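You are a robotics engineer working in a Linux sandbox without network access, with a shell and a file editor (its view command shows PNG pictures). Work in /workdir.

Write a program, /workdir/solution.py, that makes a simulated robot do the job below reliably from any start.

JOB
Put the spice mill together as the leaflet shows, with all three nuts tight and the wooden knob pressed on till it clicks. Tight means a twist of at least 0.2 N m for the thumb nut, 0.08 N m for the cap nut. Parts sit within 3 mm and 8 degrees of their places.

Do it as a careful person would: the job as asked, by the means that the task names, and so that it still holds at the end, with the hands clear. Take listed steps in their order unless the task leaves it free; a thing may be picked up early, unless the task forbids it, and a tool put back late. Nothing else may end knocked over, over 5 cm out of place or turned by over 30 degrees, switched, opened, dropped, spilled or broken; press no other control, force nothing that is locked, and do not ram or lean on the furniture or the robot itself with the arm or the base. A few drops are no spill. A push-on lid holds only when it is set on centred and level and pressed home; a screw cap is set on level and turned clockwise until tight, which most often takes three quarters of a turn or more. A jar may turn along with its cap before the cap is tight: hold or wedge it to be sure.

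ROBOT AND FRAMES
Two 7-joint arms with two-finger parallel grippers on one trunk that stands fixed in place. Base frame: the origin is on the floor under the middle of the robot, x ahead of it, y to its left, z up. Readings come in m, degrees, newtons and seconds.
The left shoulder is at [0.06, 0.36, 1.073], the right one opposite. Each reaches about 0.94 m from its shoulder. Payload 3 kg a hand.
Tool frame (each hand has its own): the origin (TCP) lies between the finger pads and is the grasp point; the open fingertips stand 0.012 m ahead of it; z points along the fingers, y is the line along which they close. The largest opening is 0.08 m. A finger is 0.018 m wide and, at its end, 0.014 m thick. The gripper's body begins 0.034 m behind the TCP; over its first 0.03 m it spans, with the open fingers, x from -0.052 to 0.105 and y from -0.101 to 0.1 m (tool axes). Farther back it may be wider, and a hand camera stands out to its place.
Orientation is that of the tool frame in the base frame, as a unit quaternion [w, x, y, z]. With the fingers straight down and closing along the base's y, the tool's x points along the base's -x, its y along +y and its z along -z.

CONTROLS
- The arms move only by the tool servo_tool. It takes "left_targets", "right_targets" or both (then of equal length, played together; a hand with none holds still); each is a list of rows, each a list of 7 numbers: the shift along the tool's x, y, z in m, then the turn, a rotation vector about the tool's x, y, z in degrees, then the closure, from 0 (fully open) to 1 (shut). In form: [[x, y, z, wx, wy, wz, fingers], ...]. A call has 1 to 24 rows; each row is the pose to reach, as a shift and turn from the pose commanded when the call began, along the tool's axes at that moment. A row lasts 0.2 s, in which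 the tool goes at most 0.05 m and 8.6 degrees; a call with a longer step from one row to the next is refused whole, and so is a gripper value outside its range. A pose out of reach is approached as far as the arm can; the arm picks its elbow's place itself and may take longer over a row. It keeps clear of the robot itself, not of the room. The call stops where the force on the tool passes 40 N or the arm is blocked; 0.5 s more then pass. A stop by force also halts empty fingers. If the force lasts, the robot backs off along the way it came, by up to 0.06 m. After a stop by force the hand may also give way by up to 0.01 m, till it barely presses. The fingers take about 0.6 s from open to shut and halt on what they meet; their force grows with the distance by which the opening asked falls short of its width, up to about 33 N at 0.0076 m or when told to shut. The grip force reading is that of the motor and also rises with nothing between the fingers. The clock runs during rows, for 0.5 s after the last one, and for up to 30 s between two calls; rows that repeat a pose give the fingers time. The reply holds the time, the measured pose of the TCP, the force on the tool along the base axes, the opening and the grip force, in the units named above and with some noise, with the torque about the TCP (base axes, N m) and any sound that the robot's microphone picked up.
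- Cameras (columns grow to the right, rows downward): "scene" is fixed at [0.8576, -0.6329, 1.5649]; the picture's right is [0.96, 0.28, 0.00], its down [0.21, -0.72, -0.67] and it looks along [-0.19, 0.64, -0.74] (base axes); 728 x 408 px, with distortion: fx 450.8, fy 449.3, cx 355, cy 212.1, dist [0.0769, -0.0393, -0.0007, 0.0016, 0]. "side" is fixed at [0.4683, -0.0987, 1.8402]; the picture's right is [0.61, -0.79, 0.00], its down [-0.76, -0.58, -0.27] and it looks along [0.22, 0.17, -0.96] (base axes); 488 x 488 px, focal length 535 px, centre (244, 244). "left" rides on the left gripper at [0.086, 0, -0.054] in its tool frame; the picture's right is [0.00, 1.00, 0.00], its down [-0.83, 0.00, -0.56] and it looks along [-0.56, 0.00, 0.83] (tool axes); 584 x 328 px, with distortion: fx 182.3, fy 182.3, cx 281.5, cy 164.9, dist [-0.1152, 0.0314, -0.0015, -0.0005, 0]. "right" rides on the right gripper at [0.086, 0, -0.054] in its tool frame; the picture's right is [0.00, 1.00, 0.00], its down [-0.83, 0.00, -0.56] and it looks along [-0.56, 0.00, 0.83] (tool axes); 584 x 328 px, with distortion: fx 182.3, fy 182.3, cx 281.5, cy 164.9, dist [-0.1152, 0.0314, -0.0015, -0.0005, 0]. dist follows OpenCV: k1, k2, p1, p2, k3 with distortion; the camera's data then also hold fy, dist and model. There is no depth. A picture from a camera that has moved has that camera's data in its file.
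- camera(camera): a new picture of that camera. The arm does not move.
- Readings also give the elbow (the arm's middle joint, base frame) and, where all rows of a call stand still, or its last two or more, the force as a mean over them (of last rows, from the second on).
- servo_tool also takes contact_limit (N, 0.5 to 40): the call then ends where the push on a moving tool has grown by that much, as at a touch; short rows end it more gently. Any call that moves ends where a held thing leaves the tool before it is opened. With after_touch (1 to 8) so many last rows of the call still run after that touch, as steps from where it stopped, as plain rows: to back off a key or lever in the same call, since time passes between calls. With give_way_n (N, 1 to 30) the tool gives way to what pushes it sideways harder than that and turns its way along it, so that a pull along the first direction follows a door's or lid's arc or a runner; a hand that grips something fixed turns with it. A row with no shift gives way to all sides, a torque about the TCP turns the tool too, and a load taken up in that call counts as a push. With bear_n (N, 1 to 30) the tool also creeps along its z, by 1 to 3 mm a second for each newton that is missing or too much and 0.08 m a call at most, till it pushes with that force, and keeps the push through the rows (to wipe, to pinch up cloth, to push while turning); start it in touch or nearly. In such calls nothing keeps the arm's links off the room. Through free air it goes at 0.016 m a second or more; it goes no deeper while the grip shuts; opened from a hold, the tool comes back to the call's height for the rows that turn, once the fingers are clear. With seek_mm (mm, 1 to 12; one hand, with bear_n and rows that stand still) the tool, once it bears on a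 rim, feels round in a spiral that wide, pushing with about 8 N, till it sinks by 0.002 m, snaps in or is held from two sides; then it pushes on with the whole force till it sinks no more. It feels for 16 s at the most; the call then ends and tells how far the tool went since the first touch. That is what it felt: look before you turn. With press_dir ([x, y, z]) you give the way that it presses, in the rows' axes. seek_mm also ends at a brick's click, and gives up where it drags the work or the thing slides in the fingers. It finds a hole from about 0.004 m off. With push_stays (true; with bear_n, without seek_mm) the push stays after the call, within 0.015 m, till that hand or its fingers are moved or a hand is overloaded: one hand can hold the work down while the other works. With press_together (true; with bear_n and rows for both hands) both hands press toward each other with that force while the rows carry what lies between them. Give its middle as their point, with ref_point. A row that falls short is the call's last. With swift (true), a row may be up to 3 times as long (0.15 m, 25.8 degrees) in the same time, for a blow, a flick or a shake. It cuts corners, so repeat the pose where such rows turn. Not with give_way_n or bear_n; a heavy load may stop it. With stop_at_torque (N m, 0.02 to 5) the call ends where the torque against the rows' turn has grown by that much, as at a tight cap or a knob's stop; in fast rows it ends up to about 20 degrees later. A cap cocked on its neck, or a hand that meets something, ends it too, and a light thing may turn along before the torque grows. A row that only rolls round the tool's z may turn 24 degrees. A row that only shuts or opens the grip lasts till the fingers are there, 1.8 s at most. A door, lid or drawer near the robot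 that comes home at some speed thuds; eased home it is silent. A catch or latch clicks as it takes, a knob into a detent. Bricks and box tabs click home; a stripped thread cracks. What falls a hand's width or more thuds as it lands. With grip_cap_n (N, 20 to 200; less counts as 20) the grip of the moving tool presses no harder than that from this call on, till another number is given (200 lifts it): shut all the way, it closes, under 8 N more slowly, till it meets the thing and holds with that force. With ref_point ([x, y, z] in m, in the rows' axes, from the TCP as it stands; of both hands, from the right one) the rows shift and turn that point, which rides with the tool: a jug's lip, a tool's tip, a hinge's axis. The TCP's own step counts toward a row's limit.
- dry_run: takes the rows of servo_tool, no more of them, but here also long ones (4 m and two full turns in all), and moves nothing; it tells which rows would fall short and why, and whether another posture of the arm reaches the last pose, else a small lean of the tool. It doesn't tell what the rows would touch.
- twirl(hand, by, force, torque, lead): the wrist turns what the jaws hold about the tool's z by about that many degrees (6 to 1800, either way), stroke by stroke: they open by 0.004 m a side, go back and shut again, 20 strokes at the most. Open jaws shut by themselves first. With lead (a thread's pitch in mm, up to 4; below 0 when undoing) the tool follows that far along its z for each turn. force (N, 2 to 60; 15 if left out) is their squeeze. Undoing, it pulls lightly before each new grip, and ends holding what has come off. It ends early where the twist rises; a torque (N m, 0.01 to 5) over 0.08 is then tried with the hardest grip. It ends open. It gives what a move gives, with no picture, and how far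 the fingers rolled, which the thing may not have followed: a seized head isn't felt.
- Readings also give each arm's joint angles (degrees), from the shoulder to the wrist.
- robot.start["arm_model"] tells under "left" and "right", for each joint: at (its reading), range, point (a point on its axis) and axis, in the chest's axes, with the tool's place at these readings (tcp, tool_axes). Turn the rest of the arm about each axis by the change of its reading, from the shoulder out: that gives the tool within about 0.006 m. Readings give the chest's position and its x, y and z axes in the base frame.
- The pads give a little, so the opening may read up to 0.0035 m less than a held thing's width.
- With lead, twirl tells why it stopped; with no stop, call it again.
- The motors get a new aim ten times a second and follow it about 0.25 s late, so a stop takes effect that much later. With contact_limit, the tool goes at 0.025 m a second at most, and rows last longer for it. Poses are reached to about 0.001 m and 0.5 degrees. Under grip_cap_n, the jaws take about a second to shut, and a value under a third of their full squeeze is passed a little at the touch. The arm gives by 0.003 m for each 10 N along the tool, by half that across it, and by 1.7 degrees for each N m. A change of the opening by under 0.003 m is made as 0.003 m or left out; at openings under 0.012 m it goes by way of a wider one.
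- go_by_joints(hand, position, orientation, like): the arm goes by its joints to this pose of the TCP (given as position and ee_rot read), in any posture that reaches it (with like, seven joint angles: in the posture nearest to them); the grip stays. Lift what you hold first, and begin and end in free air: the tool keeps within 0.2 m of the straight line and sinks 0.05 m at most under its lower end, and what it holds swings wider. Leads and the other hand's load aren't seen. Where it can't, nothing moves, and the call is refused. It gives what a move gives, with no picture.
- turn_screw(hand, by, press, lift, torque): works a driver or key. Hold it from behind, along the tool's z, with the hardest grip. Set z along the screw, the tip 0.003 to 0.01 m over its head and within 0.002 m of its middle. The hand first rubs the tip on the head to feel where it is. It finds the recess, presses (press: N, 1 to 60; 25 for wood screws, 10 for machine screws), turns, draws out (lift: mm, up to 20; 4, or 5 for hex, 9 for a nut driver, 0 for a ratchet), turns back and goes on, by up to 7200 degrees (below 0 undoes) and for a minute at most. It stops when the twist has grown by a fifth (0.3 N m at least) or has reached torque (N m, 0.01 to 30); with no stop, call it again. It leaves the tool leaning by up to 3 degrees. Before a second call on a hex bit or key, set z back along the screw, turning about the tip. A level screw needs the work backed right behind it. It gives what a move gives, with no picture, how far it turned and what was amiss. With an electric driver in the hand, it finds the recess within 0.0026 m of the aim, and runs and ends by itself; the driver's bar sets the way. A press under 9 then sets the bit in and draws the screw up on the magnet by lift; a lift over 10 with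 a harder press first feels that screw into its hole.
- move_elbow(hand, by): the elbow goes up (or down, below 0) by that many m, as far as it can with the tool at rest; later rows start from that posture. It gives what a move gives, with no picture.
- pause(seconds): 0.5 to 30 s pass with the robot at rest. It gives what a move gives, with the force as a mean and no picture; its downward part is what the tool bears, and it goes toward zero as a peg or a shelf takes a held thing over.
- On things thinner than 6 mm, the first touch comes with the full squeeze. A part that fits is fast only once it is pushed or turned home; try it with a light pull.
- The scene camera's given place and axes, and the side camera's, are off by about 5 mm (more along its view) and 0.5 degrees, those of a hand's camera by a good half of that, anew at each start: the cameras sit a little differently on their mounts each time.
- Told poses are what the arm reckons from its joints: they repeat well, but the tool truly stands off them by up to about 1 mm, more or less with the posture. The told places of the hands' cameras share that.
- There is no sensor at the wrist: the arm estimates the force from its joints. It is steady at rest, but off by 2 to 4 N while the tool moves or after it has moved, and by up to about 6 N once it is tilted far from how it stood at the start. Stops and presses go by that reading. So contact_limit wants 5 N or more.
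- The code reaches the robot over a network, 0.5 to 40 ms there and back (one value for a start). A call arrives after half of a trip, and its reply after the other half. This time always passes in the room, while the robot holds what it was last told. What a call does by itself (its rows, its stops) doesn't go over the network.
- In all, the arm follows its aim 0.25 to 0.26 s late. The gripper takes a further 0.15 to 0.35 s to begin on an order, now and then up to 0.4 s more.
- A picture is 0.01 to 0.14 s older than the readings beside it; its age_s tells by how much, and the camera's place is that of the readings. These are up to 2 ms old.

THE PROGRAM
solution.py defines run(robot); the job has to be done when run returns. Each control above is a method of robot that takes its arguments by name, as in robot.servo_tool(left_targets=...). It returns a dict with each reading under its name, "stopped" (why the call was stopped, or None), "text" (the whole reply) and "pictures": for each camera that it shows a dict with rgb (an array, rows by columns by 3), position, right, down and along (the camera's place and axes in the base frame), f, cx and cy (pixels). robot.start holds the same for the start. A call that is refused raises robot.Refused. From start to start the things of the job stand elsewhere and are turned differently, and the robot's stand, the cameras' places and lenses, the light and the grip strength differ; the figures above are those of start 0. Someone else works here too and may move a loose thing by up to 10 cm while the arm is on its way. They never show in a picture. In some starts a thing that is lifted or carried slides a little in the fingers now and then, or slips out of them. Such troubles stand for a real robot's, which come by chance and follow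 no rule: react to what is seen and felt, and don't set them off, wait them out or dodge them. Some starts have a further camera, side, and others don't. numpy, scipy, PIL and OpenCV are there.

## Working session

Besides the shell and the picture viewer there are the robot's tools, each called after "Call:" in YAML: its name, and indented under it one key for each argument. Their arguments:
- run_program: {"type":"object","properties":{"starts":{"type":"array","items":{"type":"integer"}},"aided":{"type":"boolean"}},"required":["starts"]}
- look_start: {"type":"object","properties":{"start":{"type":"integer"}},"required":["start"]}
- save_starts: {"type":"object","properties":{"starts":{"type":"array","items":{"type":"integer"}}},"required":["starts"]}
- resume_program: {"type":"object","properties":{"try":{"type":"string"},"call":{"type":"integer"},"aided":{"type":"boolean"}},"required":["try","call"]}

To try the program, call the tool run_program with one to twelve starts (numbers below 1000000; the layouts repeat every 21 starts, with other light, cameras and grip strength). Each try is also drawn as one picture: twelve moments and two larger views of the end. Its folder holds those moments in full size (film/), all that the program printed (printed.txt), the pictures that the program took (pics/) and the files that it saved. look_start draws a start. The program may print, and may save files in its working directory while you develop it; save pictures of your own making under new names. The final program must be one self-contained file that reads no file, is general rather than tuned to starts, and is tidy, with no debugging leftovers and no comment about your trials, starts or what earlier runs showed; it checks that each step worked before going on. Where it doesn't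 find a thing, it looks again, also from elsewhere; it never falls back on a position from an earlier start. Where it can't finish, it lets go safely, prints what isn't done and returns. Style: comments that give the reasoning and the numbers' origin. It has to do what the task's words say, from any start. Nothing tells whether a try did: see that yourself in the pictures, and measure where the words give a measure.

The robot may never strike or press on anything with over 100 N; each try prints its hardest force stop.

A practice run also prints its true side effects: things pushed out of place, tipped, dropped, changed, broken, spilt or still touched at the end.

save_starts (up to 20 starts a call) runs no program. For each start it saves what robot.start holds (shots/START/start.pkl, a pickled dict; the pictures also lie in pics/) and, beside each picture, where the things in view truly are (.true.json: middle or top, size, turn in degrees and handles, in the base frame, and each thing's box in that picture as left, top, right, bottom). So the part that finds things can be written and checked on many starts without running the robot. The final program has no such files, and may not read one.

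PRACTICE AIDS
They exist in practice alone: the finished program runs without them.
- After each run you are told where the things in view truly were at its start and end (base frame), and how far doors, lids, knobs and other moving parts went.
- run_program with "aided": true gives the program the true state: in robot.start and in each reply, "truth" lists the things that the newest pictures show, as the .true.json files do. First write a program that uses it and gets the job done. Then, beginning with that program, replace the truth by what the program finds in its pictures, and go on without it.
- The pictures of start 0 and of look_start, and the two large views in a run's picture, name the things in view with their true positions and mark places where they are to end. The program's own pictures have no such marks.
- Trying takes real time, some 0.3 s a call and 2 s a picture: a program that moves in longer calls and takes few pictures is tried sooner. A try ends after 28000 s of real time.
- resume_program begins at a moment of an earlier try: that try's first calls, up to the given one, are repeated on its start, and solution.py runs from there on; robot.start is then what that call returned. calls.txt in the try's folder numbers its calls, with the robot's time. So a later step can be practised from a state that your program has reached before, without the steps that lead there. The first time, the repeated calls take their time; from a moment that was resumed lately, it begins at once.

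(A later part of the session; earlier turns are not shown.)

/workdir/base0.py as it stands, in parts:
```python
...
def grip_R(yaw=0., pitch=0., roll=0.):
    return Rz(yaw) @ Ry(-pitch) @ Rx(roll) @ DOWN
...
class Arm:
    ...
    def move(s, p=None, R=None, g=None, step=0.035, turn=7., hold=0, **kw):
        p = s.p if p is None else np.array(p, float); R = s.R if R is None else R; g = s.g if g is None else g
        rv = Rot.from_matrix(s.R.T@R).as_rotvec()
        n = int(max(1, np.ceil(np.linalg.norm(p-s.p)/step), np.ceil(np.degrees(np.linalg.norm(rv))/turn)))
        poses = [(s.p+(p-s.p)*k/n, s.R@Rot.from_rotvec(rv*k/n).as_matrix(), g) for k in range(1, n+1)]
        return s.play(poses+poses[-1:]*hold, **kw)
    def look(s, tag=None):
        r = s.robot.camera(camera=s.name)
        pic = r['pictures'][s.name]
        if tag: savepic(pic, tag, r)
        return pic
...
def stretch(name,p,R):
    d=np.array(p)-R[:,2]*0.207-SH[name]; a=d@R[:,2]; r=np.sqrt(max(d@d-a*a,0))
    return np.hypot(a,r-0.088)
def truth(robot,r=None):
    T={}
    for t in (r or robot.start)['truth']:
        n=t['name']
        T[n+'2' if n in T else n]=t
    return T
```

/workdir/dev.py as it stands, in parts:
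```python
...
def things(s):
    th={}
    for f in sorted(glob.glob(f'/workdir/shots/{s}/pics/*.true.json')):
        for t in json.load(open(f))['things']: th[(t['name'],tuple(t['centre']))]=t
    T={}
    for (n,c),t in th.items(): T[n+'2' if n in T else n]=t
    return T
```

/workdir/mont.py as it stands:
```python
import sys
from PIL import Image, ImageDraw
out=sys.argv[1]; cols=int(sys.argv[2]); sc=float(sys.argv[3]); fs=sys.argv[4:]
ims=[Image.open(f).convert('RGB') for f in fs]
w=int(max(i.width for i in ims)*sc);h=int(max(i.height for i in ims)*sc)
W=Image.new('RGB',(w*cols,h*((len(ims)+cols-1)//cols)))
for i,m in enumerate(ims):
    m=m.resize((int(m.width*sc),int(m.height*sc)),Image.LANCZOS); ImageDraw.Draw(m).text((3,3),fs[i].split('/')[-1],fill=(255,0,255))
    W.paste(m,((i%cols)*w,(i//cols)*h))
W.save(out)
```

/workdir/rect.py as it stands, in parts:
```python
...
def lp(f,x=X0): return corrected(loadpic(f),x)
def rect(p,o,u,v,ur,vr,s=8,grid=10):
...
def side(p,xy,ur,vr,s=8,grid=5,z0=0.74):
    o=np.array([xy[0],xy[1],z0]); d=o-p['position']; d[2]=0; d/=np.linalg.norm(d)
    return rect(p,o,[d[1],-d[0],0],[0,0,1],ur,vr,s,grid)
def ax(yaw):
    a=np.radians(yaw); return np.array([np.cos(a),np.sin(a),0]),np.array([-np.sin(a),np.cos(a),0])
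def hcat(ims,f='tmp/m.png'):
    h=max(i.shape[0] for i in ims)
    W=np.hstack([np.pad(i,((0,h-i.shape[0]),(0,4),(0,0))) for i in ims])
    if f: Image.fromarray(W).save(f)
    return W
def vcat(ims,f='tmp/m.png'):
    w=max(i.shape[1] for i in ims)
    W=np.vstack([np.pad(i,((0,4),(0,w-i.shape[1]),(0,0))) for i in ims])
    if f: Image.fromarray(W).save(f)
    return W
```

View /workdir/tmp/m.png

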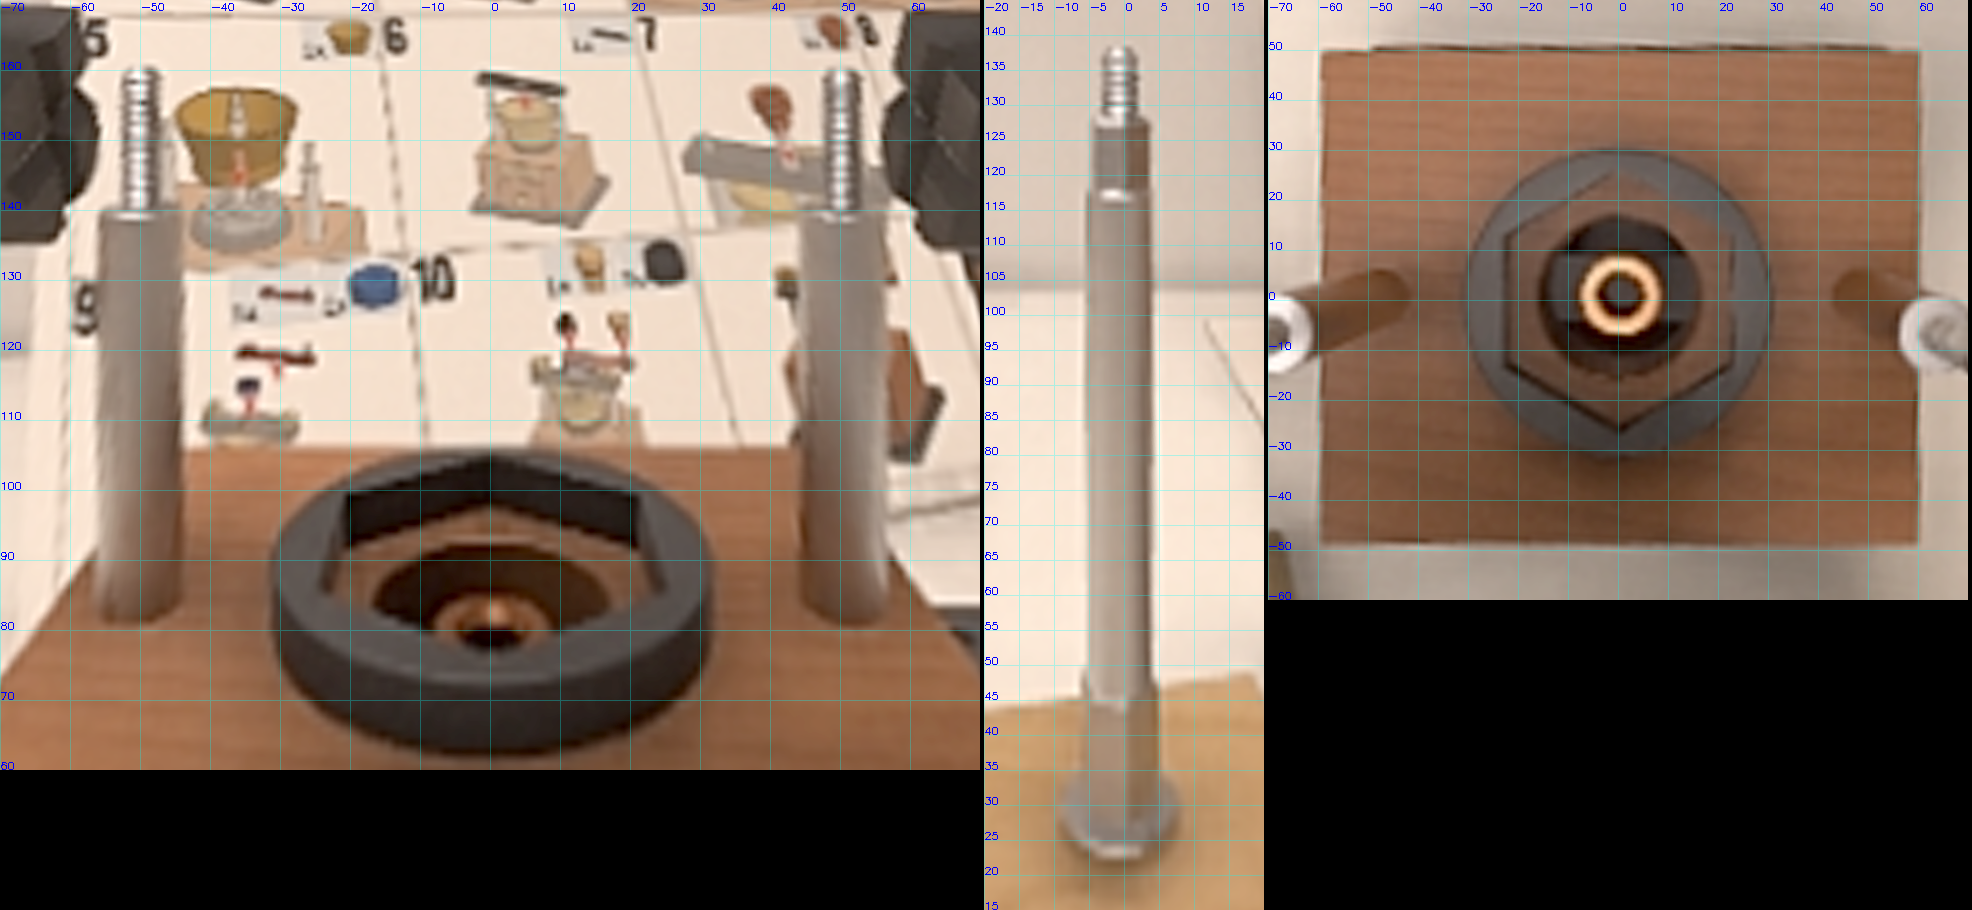

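```bash
cd /workdir; cat > e5.py <<'E'
def run(robot):
    L, Rr = Arm(robot,'left'), Arm(robot,'right')
    T=truth(robot)
    Rr.move([0.3,-0.55,1.15])
    def over(name,tag,yaw,tilt,back,z):
        c=np.array(T[name]['centre']); R=grip_R(yaw-180,-tilt)
        p=c-back*np.array([np.cos(np.radians(yaw)),np.sin(np.radians(yaw)),0]); p[2]=z
        while stretch('left',p,R)>0.71: p[:2]-=0.005*np.array([np.cos(np.radians(yaw)),np.sin(np.radians(yaw))])
        L.move([L.p[0],L.p[1],max(L.p[2],0.96)]);L.move([p[0],p[1],0.96],R);L.move(p); L.look(tag); print(tag,p.round(3))
    L.move([0.65,0.25,1.05],grip_R(-90,0))
    over('ring burr','ring_t',0,35,0.03,0.79)
    over('cone burr','cone_t',-10,35,0.03,0.80)
    over('spice drawer','drawer_t',0,35,0.05,0.815)
    over('brass hopper','hop_t',0,35,0.05,0.81)
    over('mill shaft','shaft_t',0,35,0.04,0.88)
    over('mill case','case_t',-12,35,0.045,0.90)
    over('mill case','case_f',-12,55,0.17,0.78)
    over('crank arm','crank_t',-25,35,0.04,0.785)
    over('bronze bush','bush_t',-35,35,0.04,0.785)
    over('spacer ring','spacer_t',-35,35,0.04,0.785)
    over('thumb nut','nut_t',-35,35,0.04,0.79)
    over('wooden knob','knob_t',-35,35,0.04,0.79)
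    over('iron bridge','bridge_t',-30,45,0.05,0.785)
    L.move(L.p+[0,0,0.15]); L.move([0.6,0.0,0.96],grip_R(-110,0)); L.move([0.56,-0.1,0.95],grip_R(-35,0))
    for i,(p,yaw,pitch) in enumerate((([0.545,-0.13,0.765],-20,45),([0.545,-0.04,0.765],-20,45),([0.545,0.1,0.77],0,45),([0.545,0.3,0.765],0,45))):
        L.move([0.5,p[1],0.85],grip_R(yaw,pitch)); L.move([0.5,p[1],p[2]]); L.move(p); L.look(f'low{i}');L.move([0.5,p[1],p[2]]);L.move([0.5,p[1],0.85])
    L.move([0.6,0.3,0.95],grip_R(0,0))
    L.move([0.87,0.36,0.95],grip_R(0,22));L.move([0.87,0.36,0.80]);L.look('hop_s'); L.move([0.87,0.36,0.95])
    L.move([0.6,0.0,0.96],grip_R(-35,20)); L.move([0.69,-0.2,0.96]); L.move([0.69,-0.2,0.795]); L.look('cap_s')
E
cat base0.py e5.py > solution.py
```

```text
(no output)
```

Call:
run_program:
  starts: [0]
  aided: true

```text
start 0: the program ran to its end; ended at 112 s after 90 calls; force stops 0; side effects: none; picture: runs/007_start0/film.png
truly, at the start (base frame, m): mill case middle [0.765, 0.087, 0.82], turned -102.0 degrees; spice drawer middle [0.656, 0.23, 0.761], turned -90.0 degrees; mill shaft middle [0.779, 0.236, 0.813], turned -80.0 degrees; cone burr middle [0.688, 0.297, 0.752], turned -55.0 degrees; ring burr middle [0.688, 0.372, 0.75], turned -98.0 degrees; brass hopper middle [0.918, 0.339, 0.761], turned -116.0 degrees; iron bridge middle [0.839, -0.101, 0.745], turned -103.0 degrees; bronze bush middle [0.666, -0.091, 0.75], turned -62.0 degrees; spacer ring middle [0.76, -0.121, 0.746], turned -114.0 degrees; crank arm middle [0.63, -0.004, 0.753], turned -90.0 degrees; thumb nut middle [0.715, -0.176, 0.748], turned -83.0 degrees; thumb nut middle [0.772, -0.304, 0.748], turned -67.0 degrees; cap nut middle [0.745, -0.24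, 0.751], turned -75.0 degrees; wooden knob middle [0.597, -0.163, 0.757], turned -93.0 degrees; shaft holder middle [0.779, 0.236, 0.753], turned -80.0 degrees
truly, at the end (base frame, m): mill case middle [0.765, 0.087, 0.82], turned -102.0 degrees; spice drawer middle [0.656, 0.23, 0.761], turned -90.0 degrees; mill shaft middle [0.779, 0.236, 0.813], turned -80.0 degrees; cone burr middle [0.688, 0.297, 0.752], turned -55.0 degrees; ring burr middle [0.688, 0.372, 0.75], turned -98.0 degrees; brass hopper middle [0.918, 0.339, 0.761], turned -116.0 degrees; iron bridge middle [0.839, -0.101, 0.745], turned -103.0 degrees; bronze bush middle [0.666, -0.091, 0.75], turned -62.0 degrees; spacer ring middle [0.76, -0.121, 0.746], turned -114.0 degrees; crank arm middle [0.63, -0.004, 0.753], turned -90.0 degrees; thumb nut middle [0.715, -0.176, 0.748], turned -83.0 degrees; thumb nut middle [0.772, -0.304, 0.748], turned -67.0 degrees; cap nut middle [0.745, -0.24, 0.751], turned -75.0 degrees; wooden knob middle [0.597, -0.163, 0.757], turned -93.0 degrees; mill leaflet middle [1.01, -0.021, 0.873], turned -84.0 degrees; shaft holder middle [0.779, 0.236, 0.753], turned -80.0 degrees
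ring_t [0.658 0.372 0.79 ]
cone_t [0.658 0.302 0.8  ]
drawer_t [0.606 0.23  0.815]
hop_t [0.868 0.339 0.81 ]
shaft_t [0.739 0.236 0.88 ]
case_t [0.721 0.096 0.9  ]
case_f [0.599 0.122 0.78 ]
crank_t [0.594 0.013 0.785]
bush_t [ 0.633 -0.068  0.785]
spacer_t [ 0.727 -0.098  0.785]
nut_t [ 0.682 -0.153  0.79 ]
knob_t [ 0.564 -0.14   0.79 ]
bridge_t [ 0.796 -0.076  0.785]
SHORT left row 2 (row 2: joint 6 at its end (1 is at the shoulder); short by 0.011 m and 0.0 degrees)
SHORT left row 1 (row 1: joint 6 at its end (1 is at the shoulder); short by 0.032 m and 0.0 degrees)
SHORT left row 1 (row 1: joint 6 at its end (1 is at the shoulder); short by 0.032 m and 0.0 degrees)
SHORT left row 1 (row 1: joint 6 at its end (1 is at the shoulder); short by 0.031 m and 0.0 degrees)
SHORT left row 1 (row 1: joint 6 at its end (1 is at the shoulder); short by 0.032 m and 0.0 degrees)
```

```bash
cd /workdir; python3 mont.py tmp/m.png 3 1 runs/007_start0/{ring_t,shaft_t,case_f,crank_t,nut_t,bridge_t,low0,low1,low2,low3,hop_s,cap_s}.png
python3 - <<'E'
from rect import *
T=things(0); D='runs/007_start0/'
def top(f,n,z,h,s):
    t=T[n];u,v=ax(t['yaw']); return rect(lp(D+f+'.png'),[*t['centre'][:2],0.74+z*1e-3],u,v,(-h[0],h[0]),(-h[1],h[1]),s,5)
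r1=hcat([top('ring_t','ring burr',21,(32,32),8),top('cone_t','cone burr',24,(20,20),12),top('shaft_t','mill shaft',127.5,(10,10),24),top('hop_t','brass hopper',42,(46,46),5)],None)
r2=hcat([top('crank_t','crank arm',10,(58,18),8),top('bridge_t','iron bridge',10,(66,18),8)],None)
r3=hcat([top('bush_t','bronze bush',20,(17,17),12),top('spacer_t','spacer ring',12,(17,17),12),top('nut_t','thumb nut',15,(17,17),12),top('drawer_t','spice drawer',40,(36,60),4)],None)
vcat([r1,r2,r3],'tmp/m2.png')
E
```

```text
(no output)
```

View /workdir/tmp/m.png

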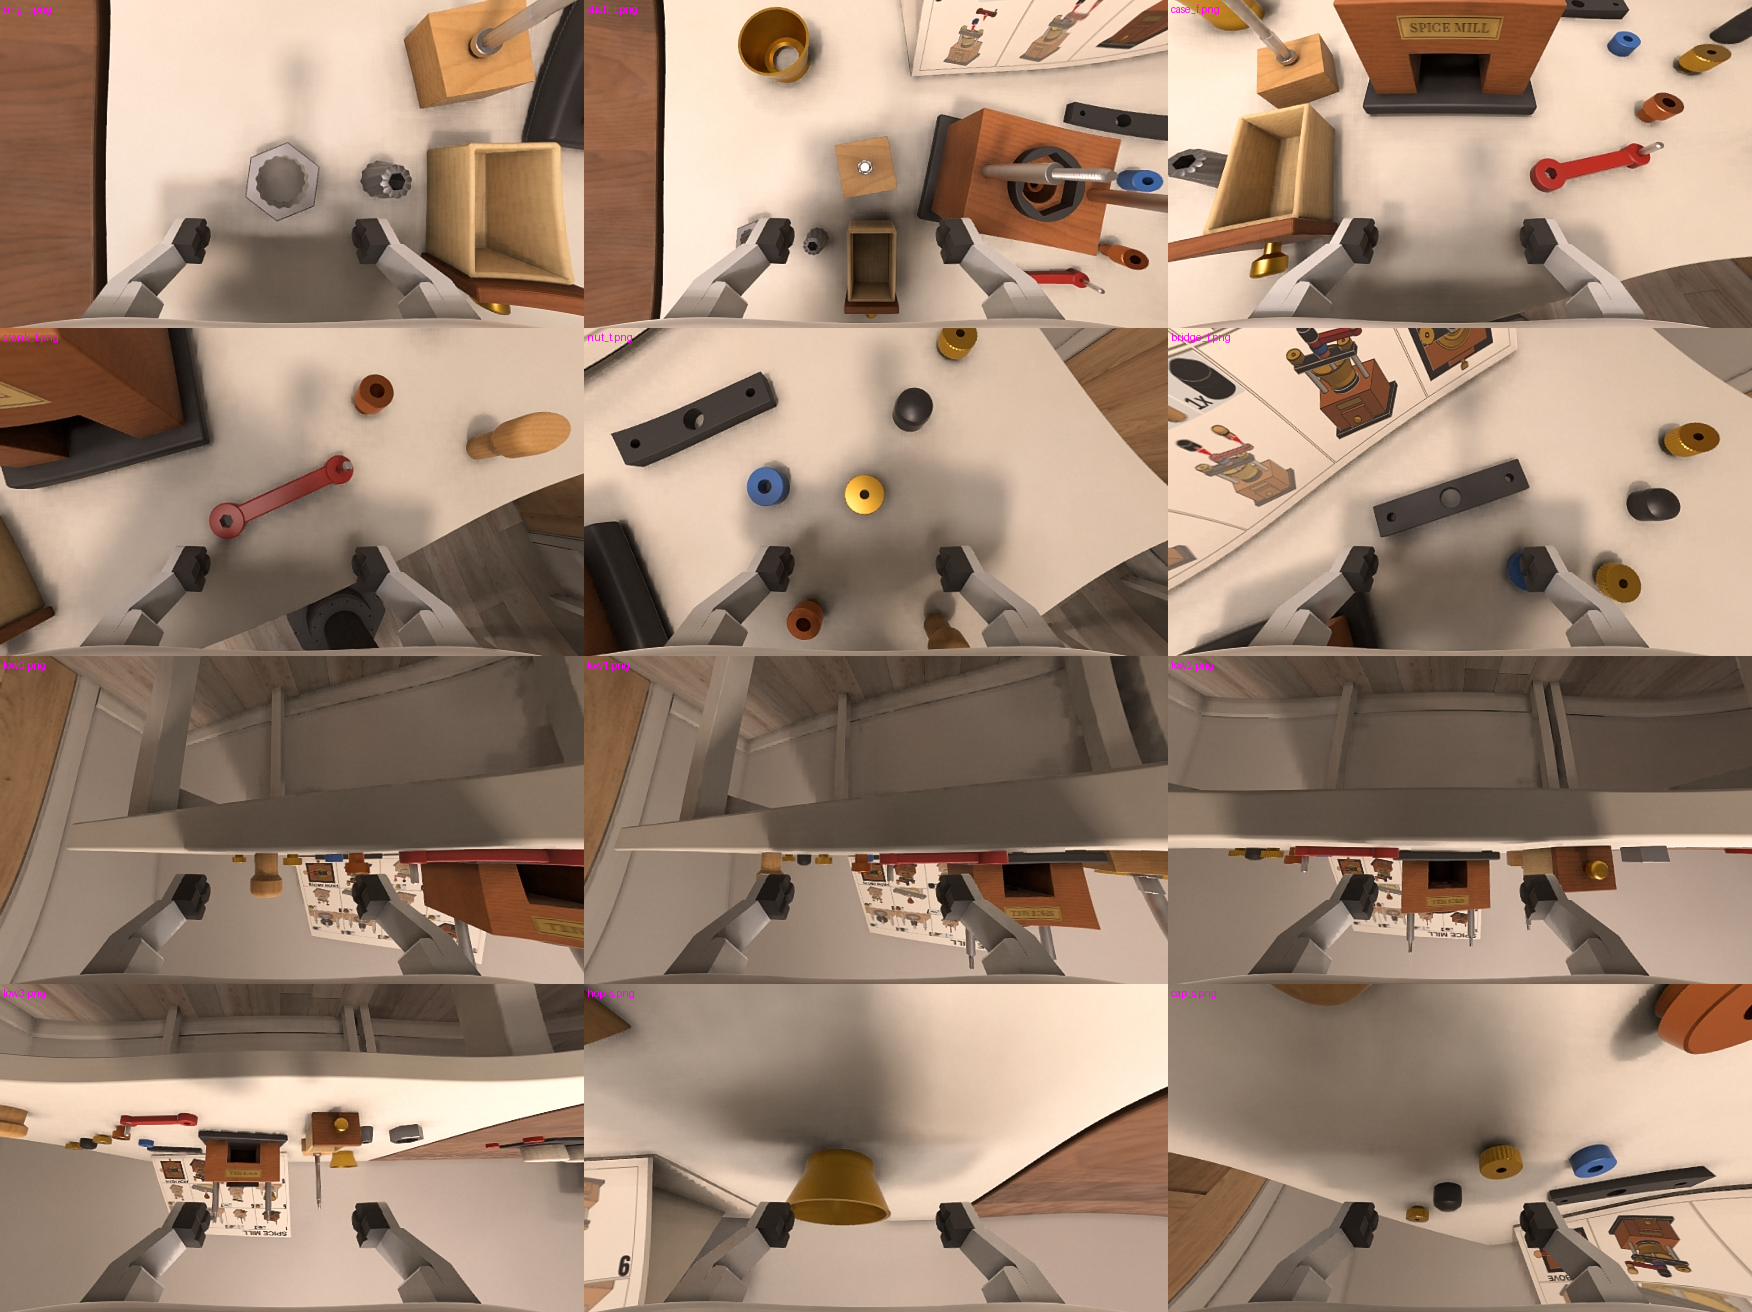

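View /workdir/tmp/m2.png

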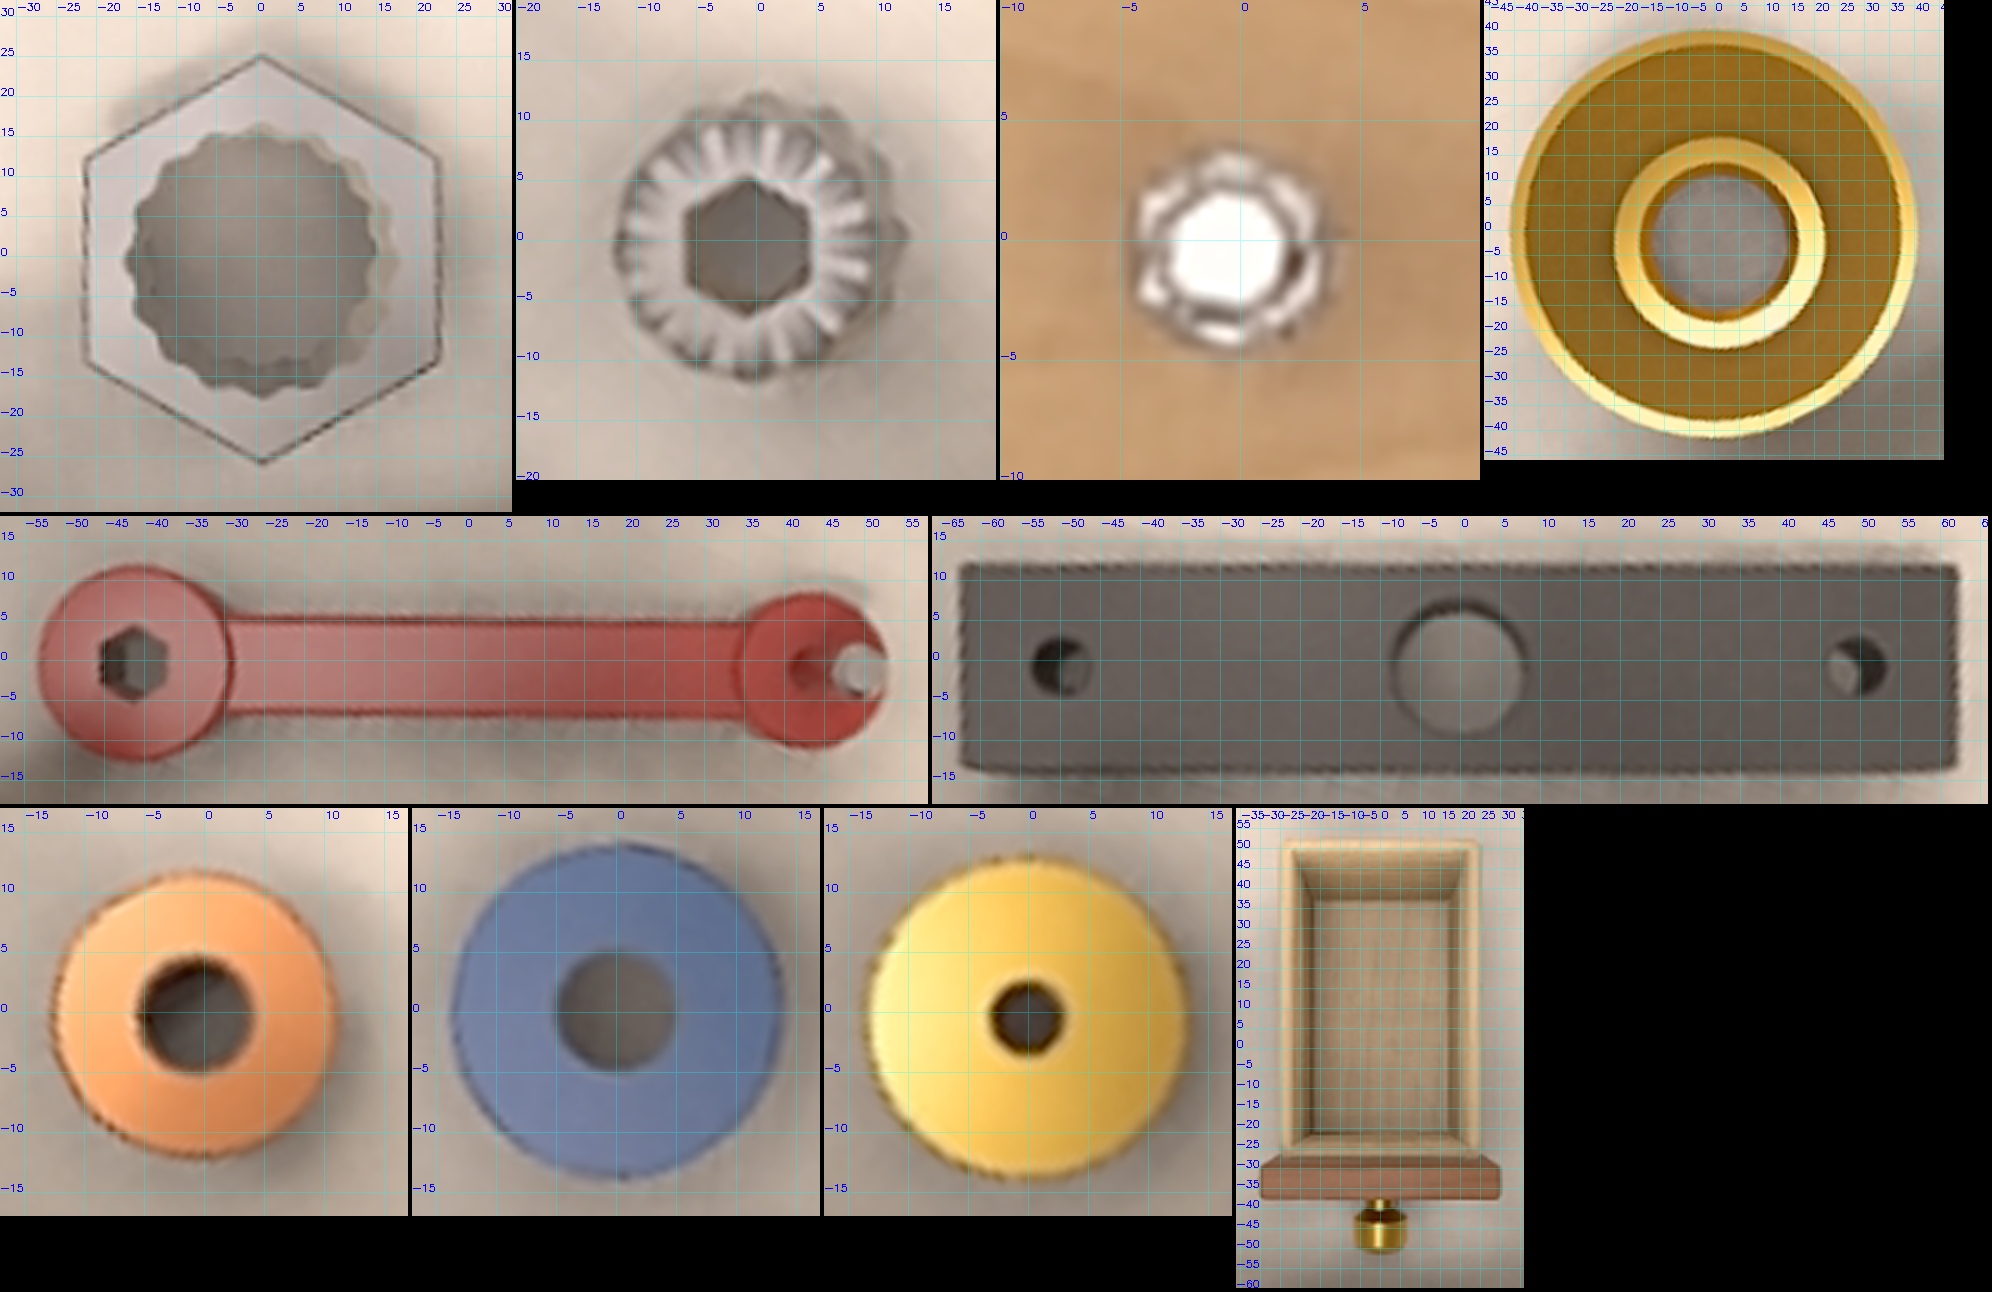

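```bash
cd /workdir; python3 - <<'E'
from rect import *
T=things(0); D='runs/007_start0/'
def sd(f,n,w,h,s):
    return side(lp(f if '/' in f else D+f+'.png'),T[n]['centre'],(-w,w),(-6,h),s,5)
r1=hcat([sd('low0','wooden knob',18,40,10),sd('low0','thumb nut',18,30,10),sd('low0','bronze bush',18,30,10),sd('cap_s','cap nut',18,30,10),sd('cap_s','thumb nut',18,30,10)],None)
r2=hcat([sd('hop_s','brass hopper',46,55,7),sd('low3','ring burr',30,30,7),sd('runs/003_start0/ring_a.png','cone burr',20,32,10),sd('low1','cap nut',18,30,10)],None)
u,v=ax(-102); c=np.array([0.765,0.087,0.74]); t=T['crank arm']; t2=T['spice drawer']
r3=hcat([rect(lp(D+'case_f.png'),c-v*0.05,u,[0,0,1],(-80,80),(-15,90),4,10),rect(lp(D+'low3.png'),[0.63,-0.004,0.74],ax(-90)[0],[0,0,1],(-58,58),(-8,32),6,5),rect(lp(D+'low2.png'),[0.656-0.0375,0.23,0.74],ax(-90)[0],[0,0,1],(-35,35),(-5,50),7,5)],None)
vcat([r1,r2,r3],'tmp/m2.png')
E
```

```text
(no output)
```

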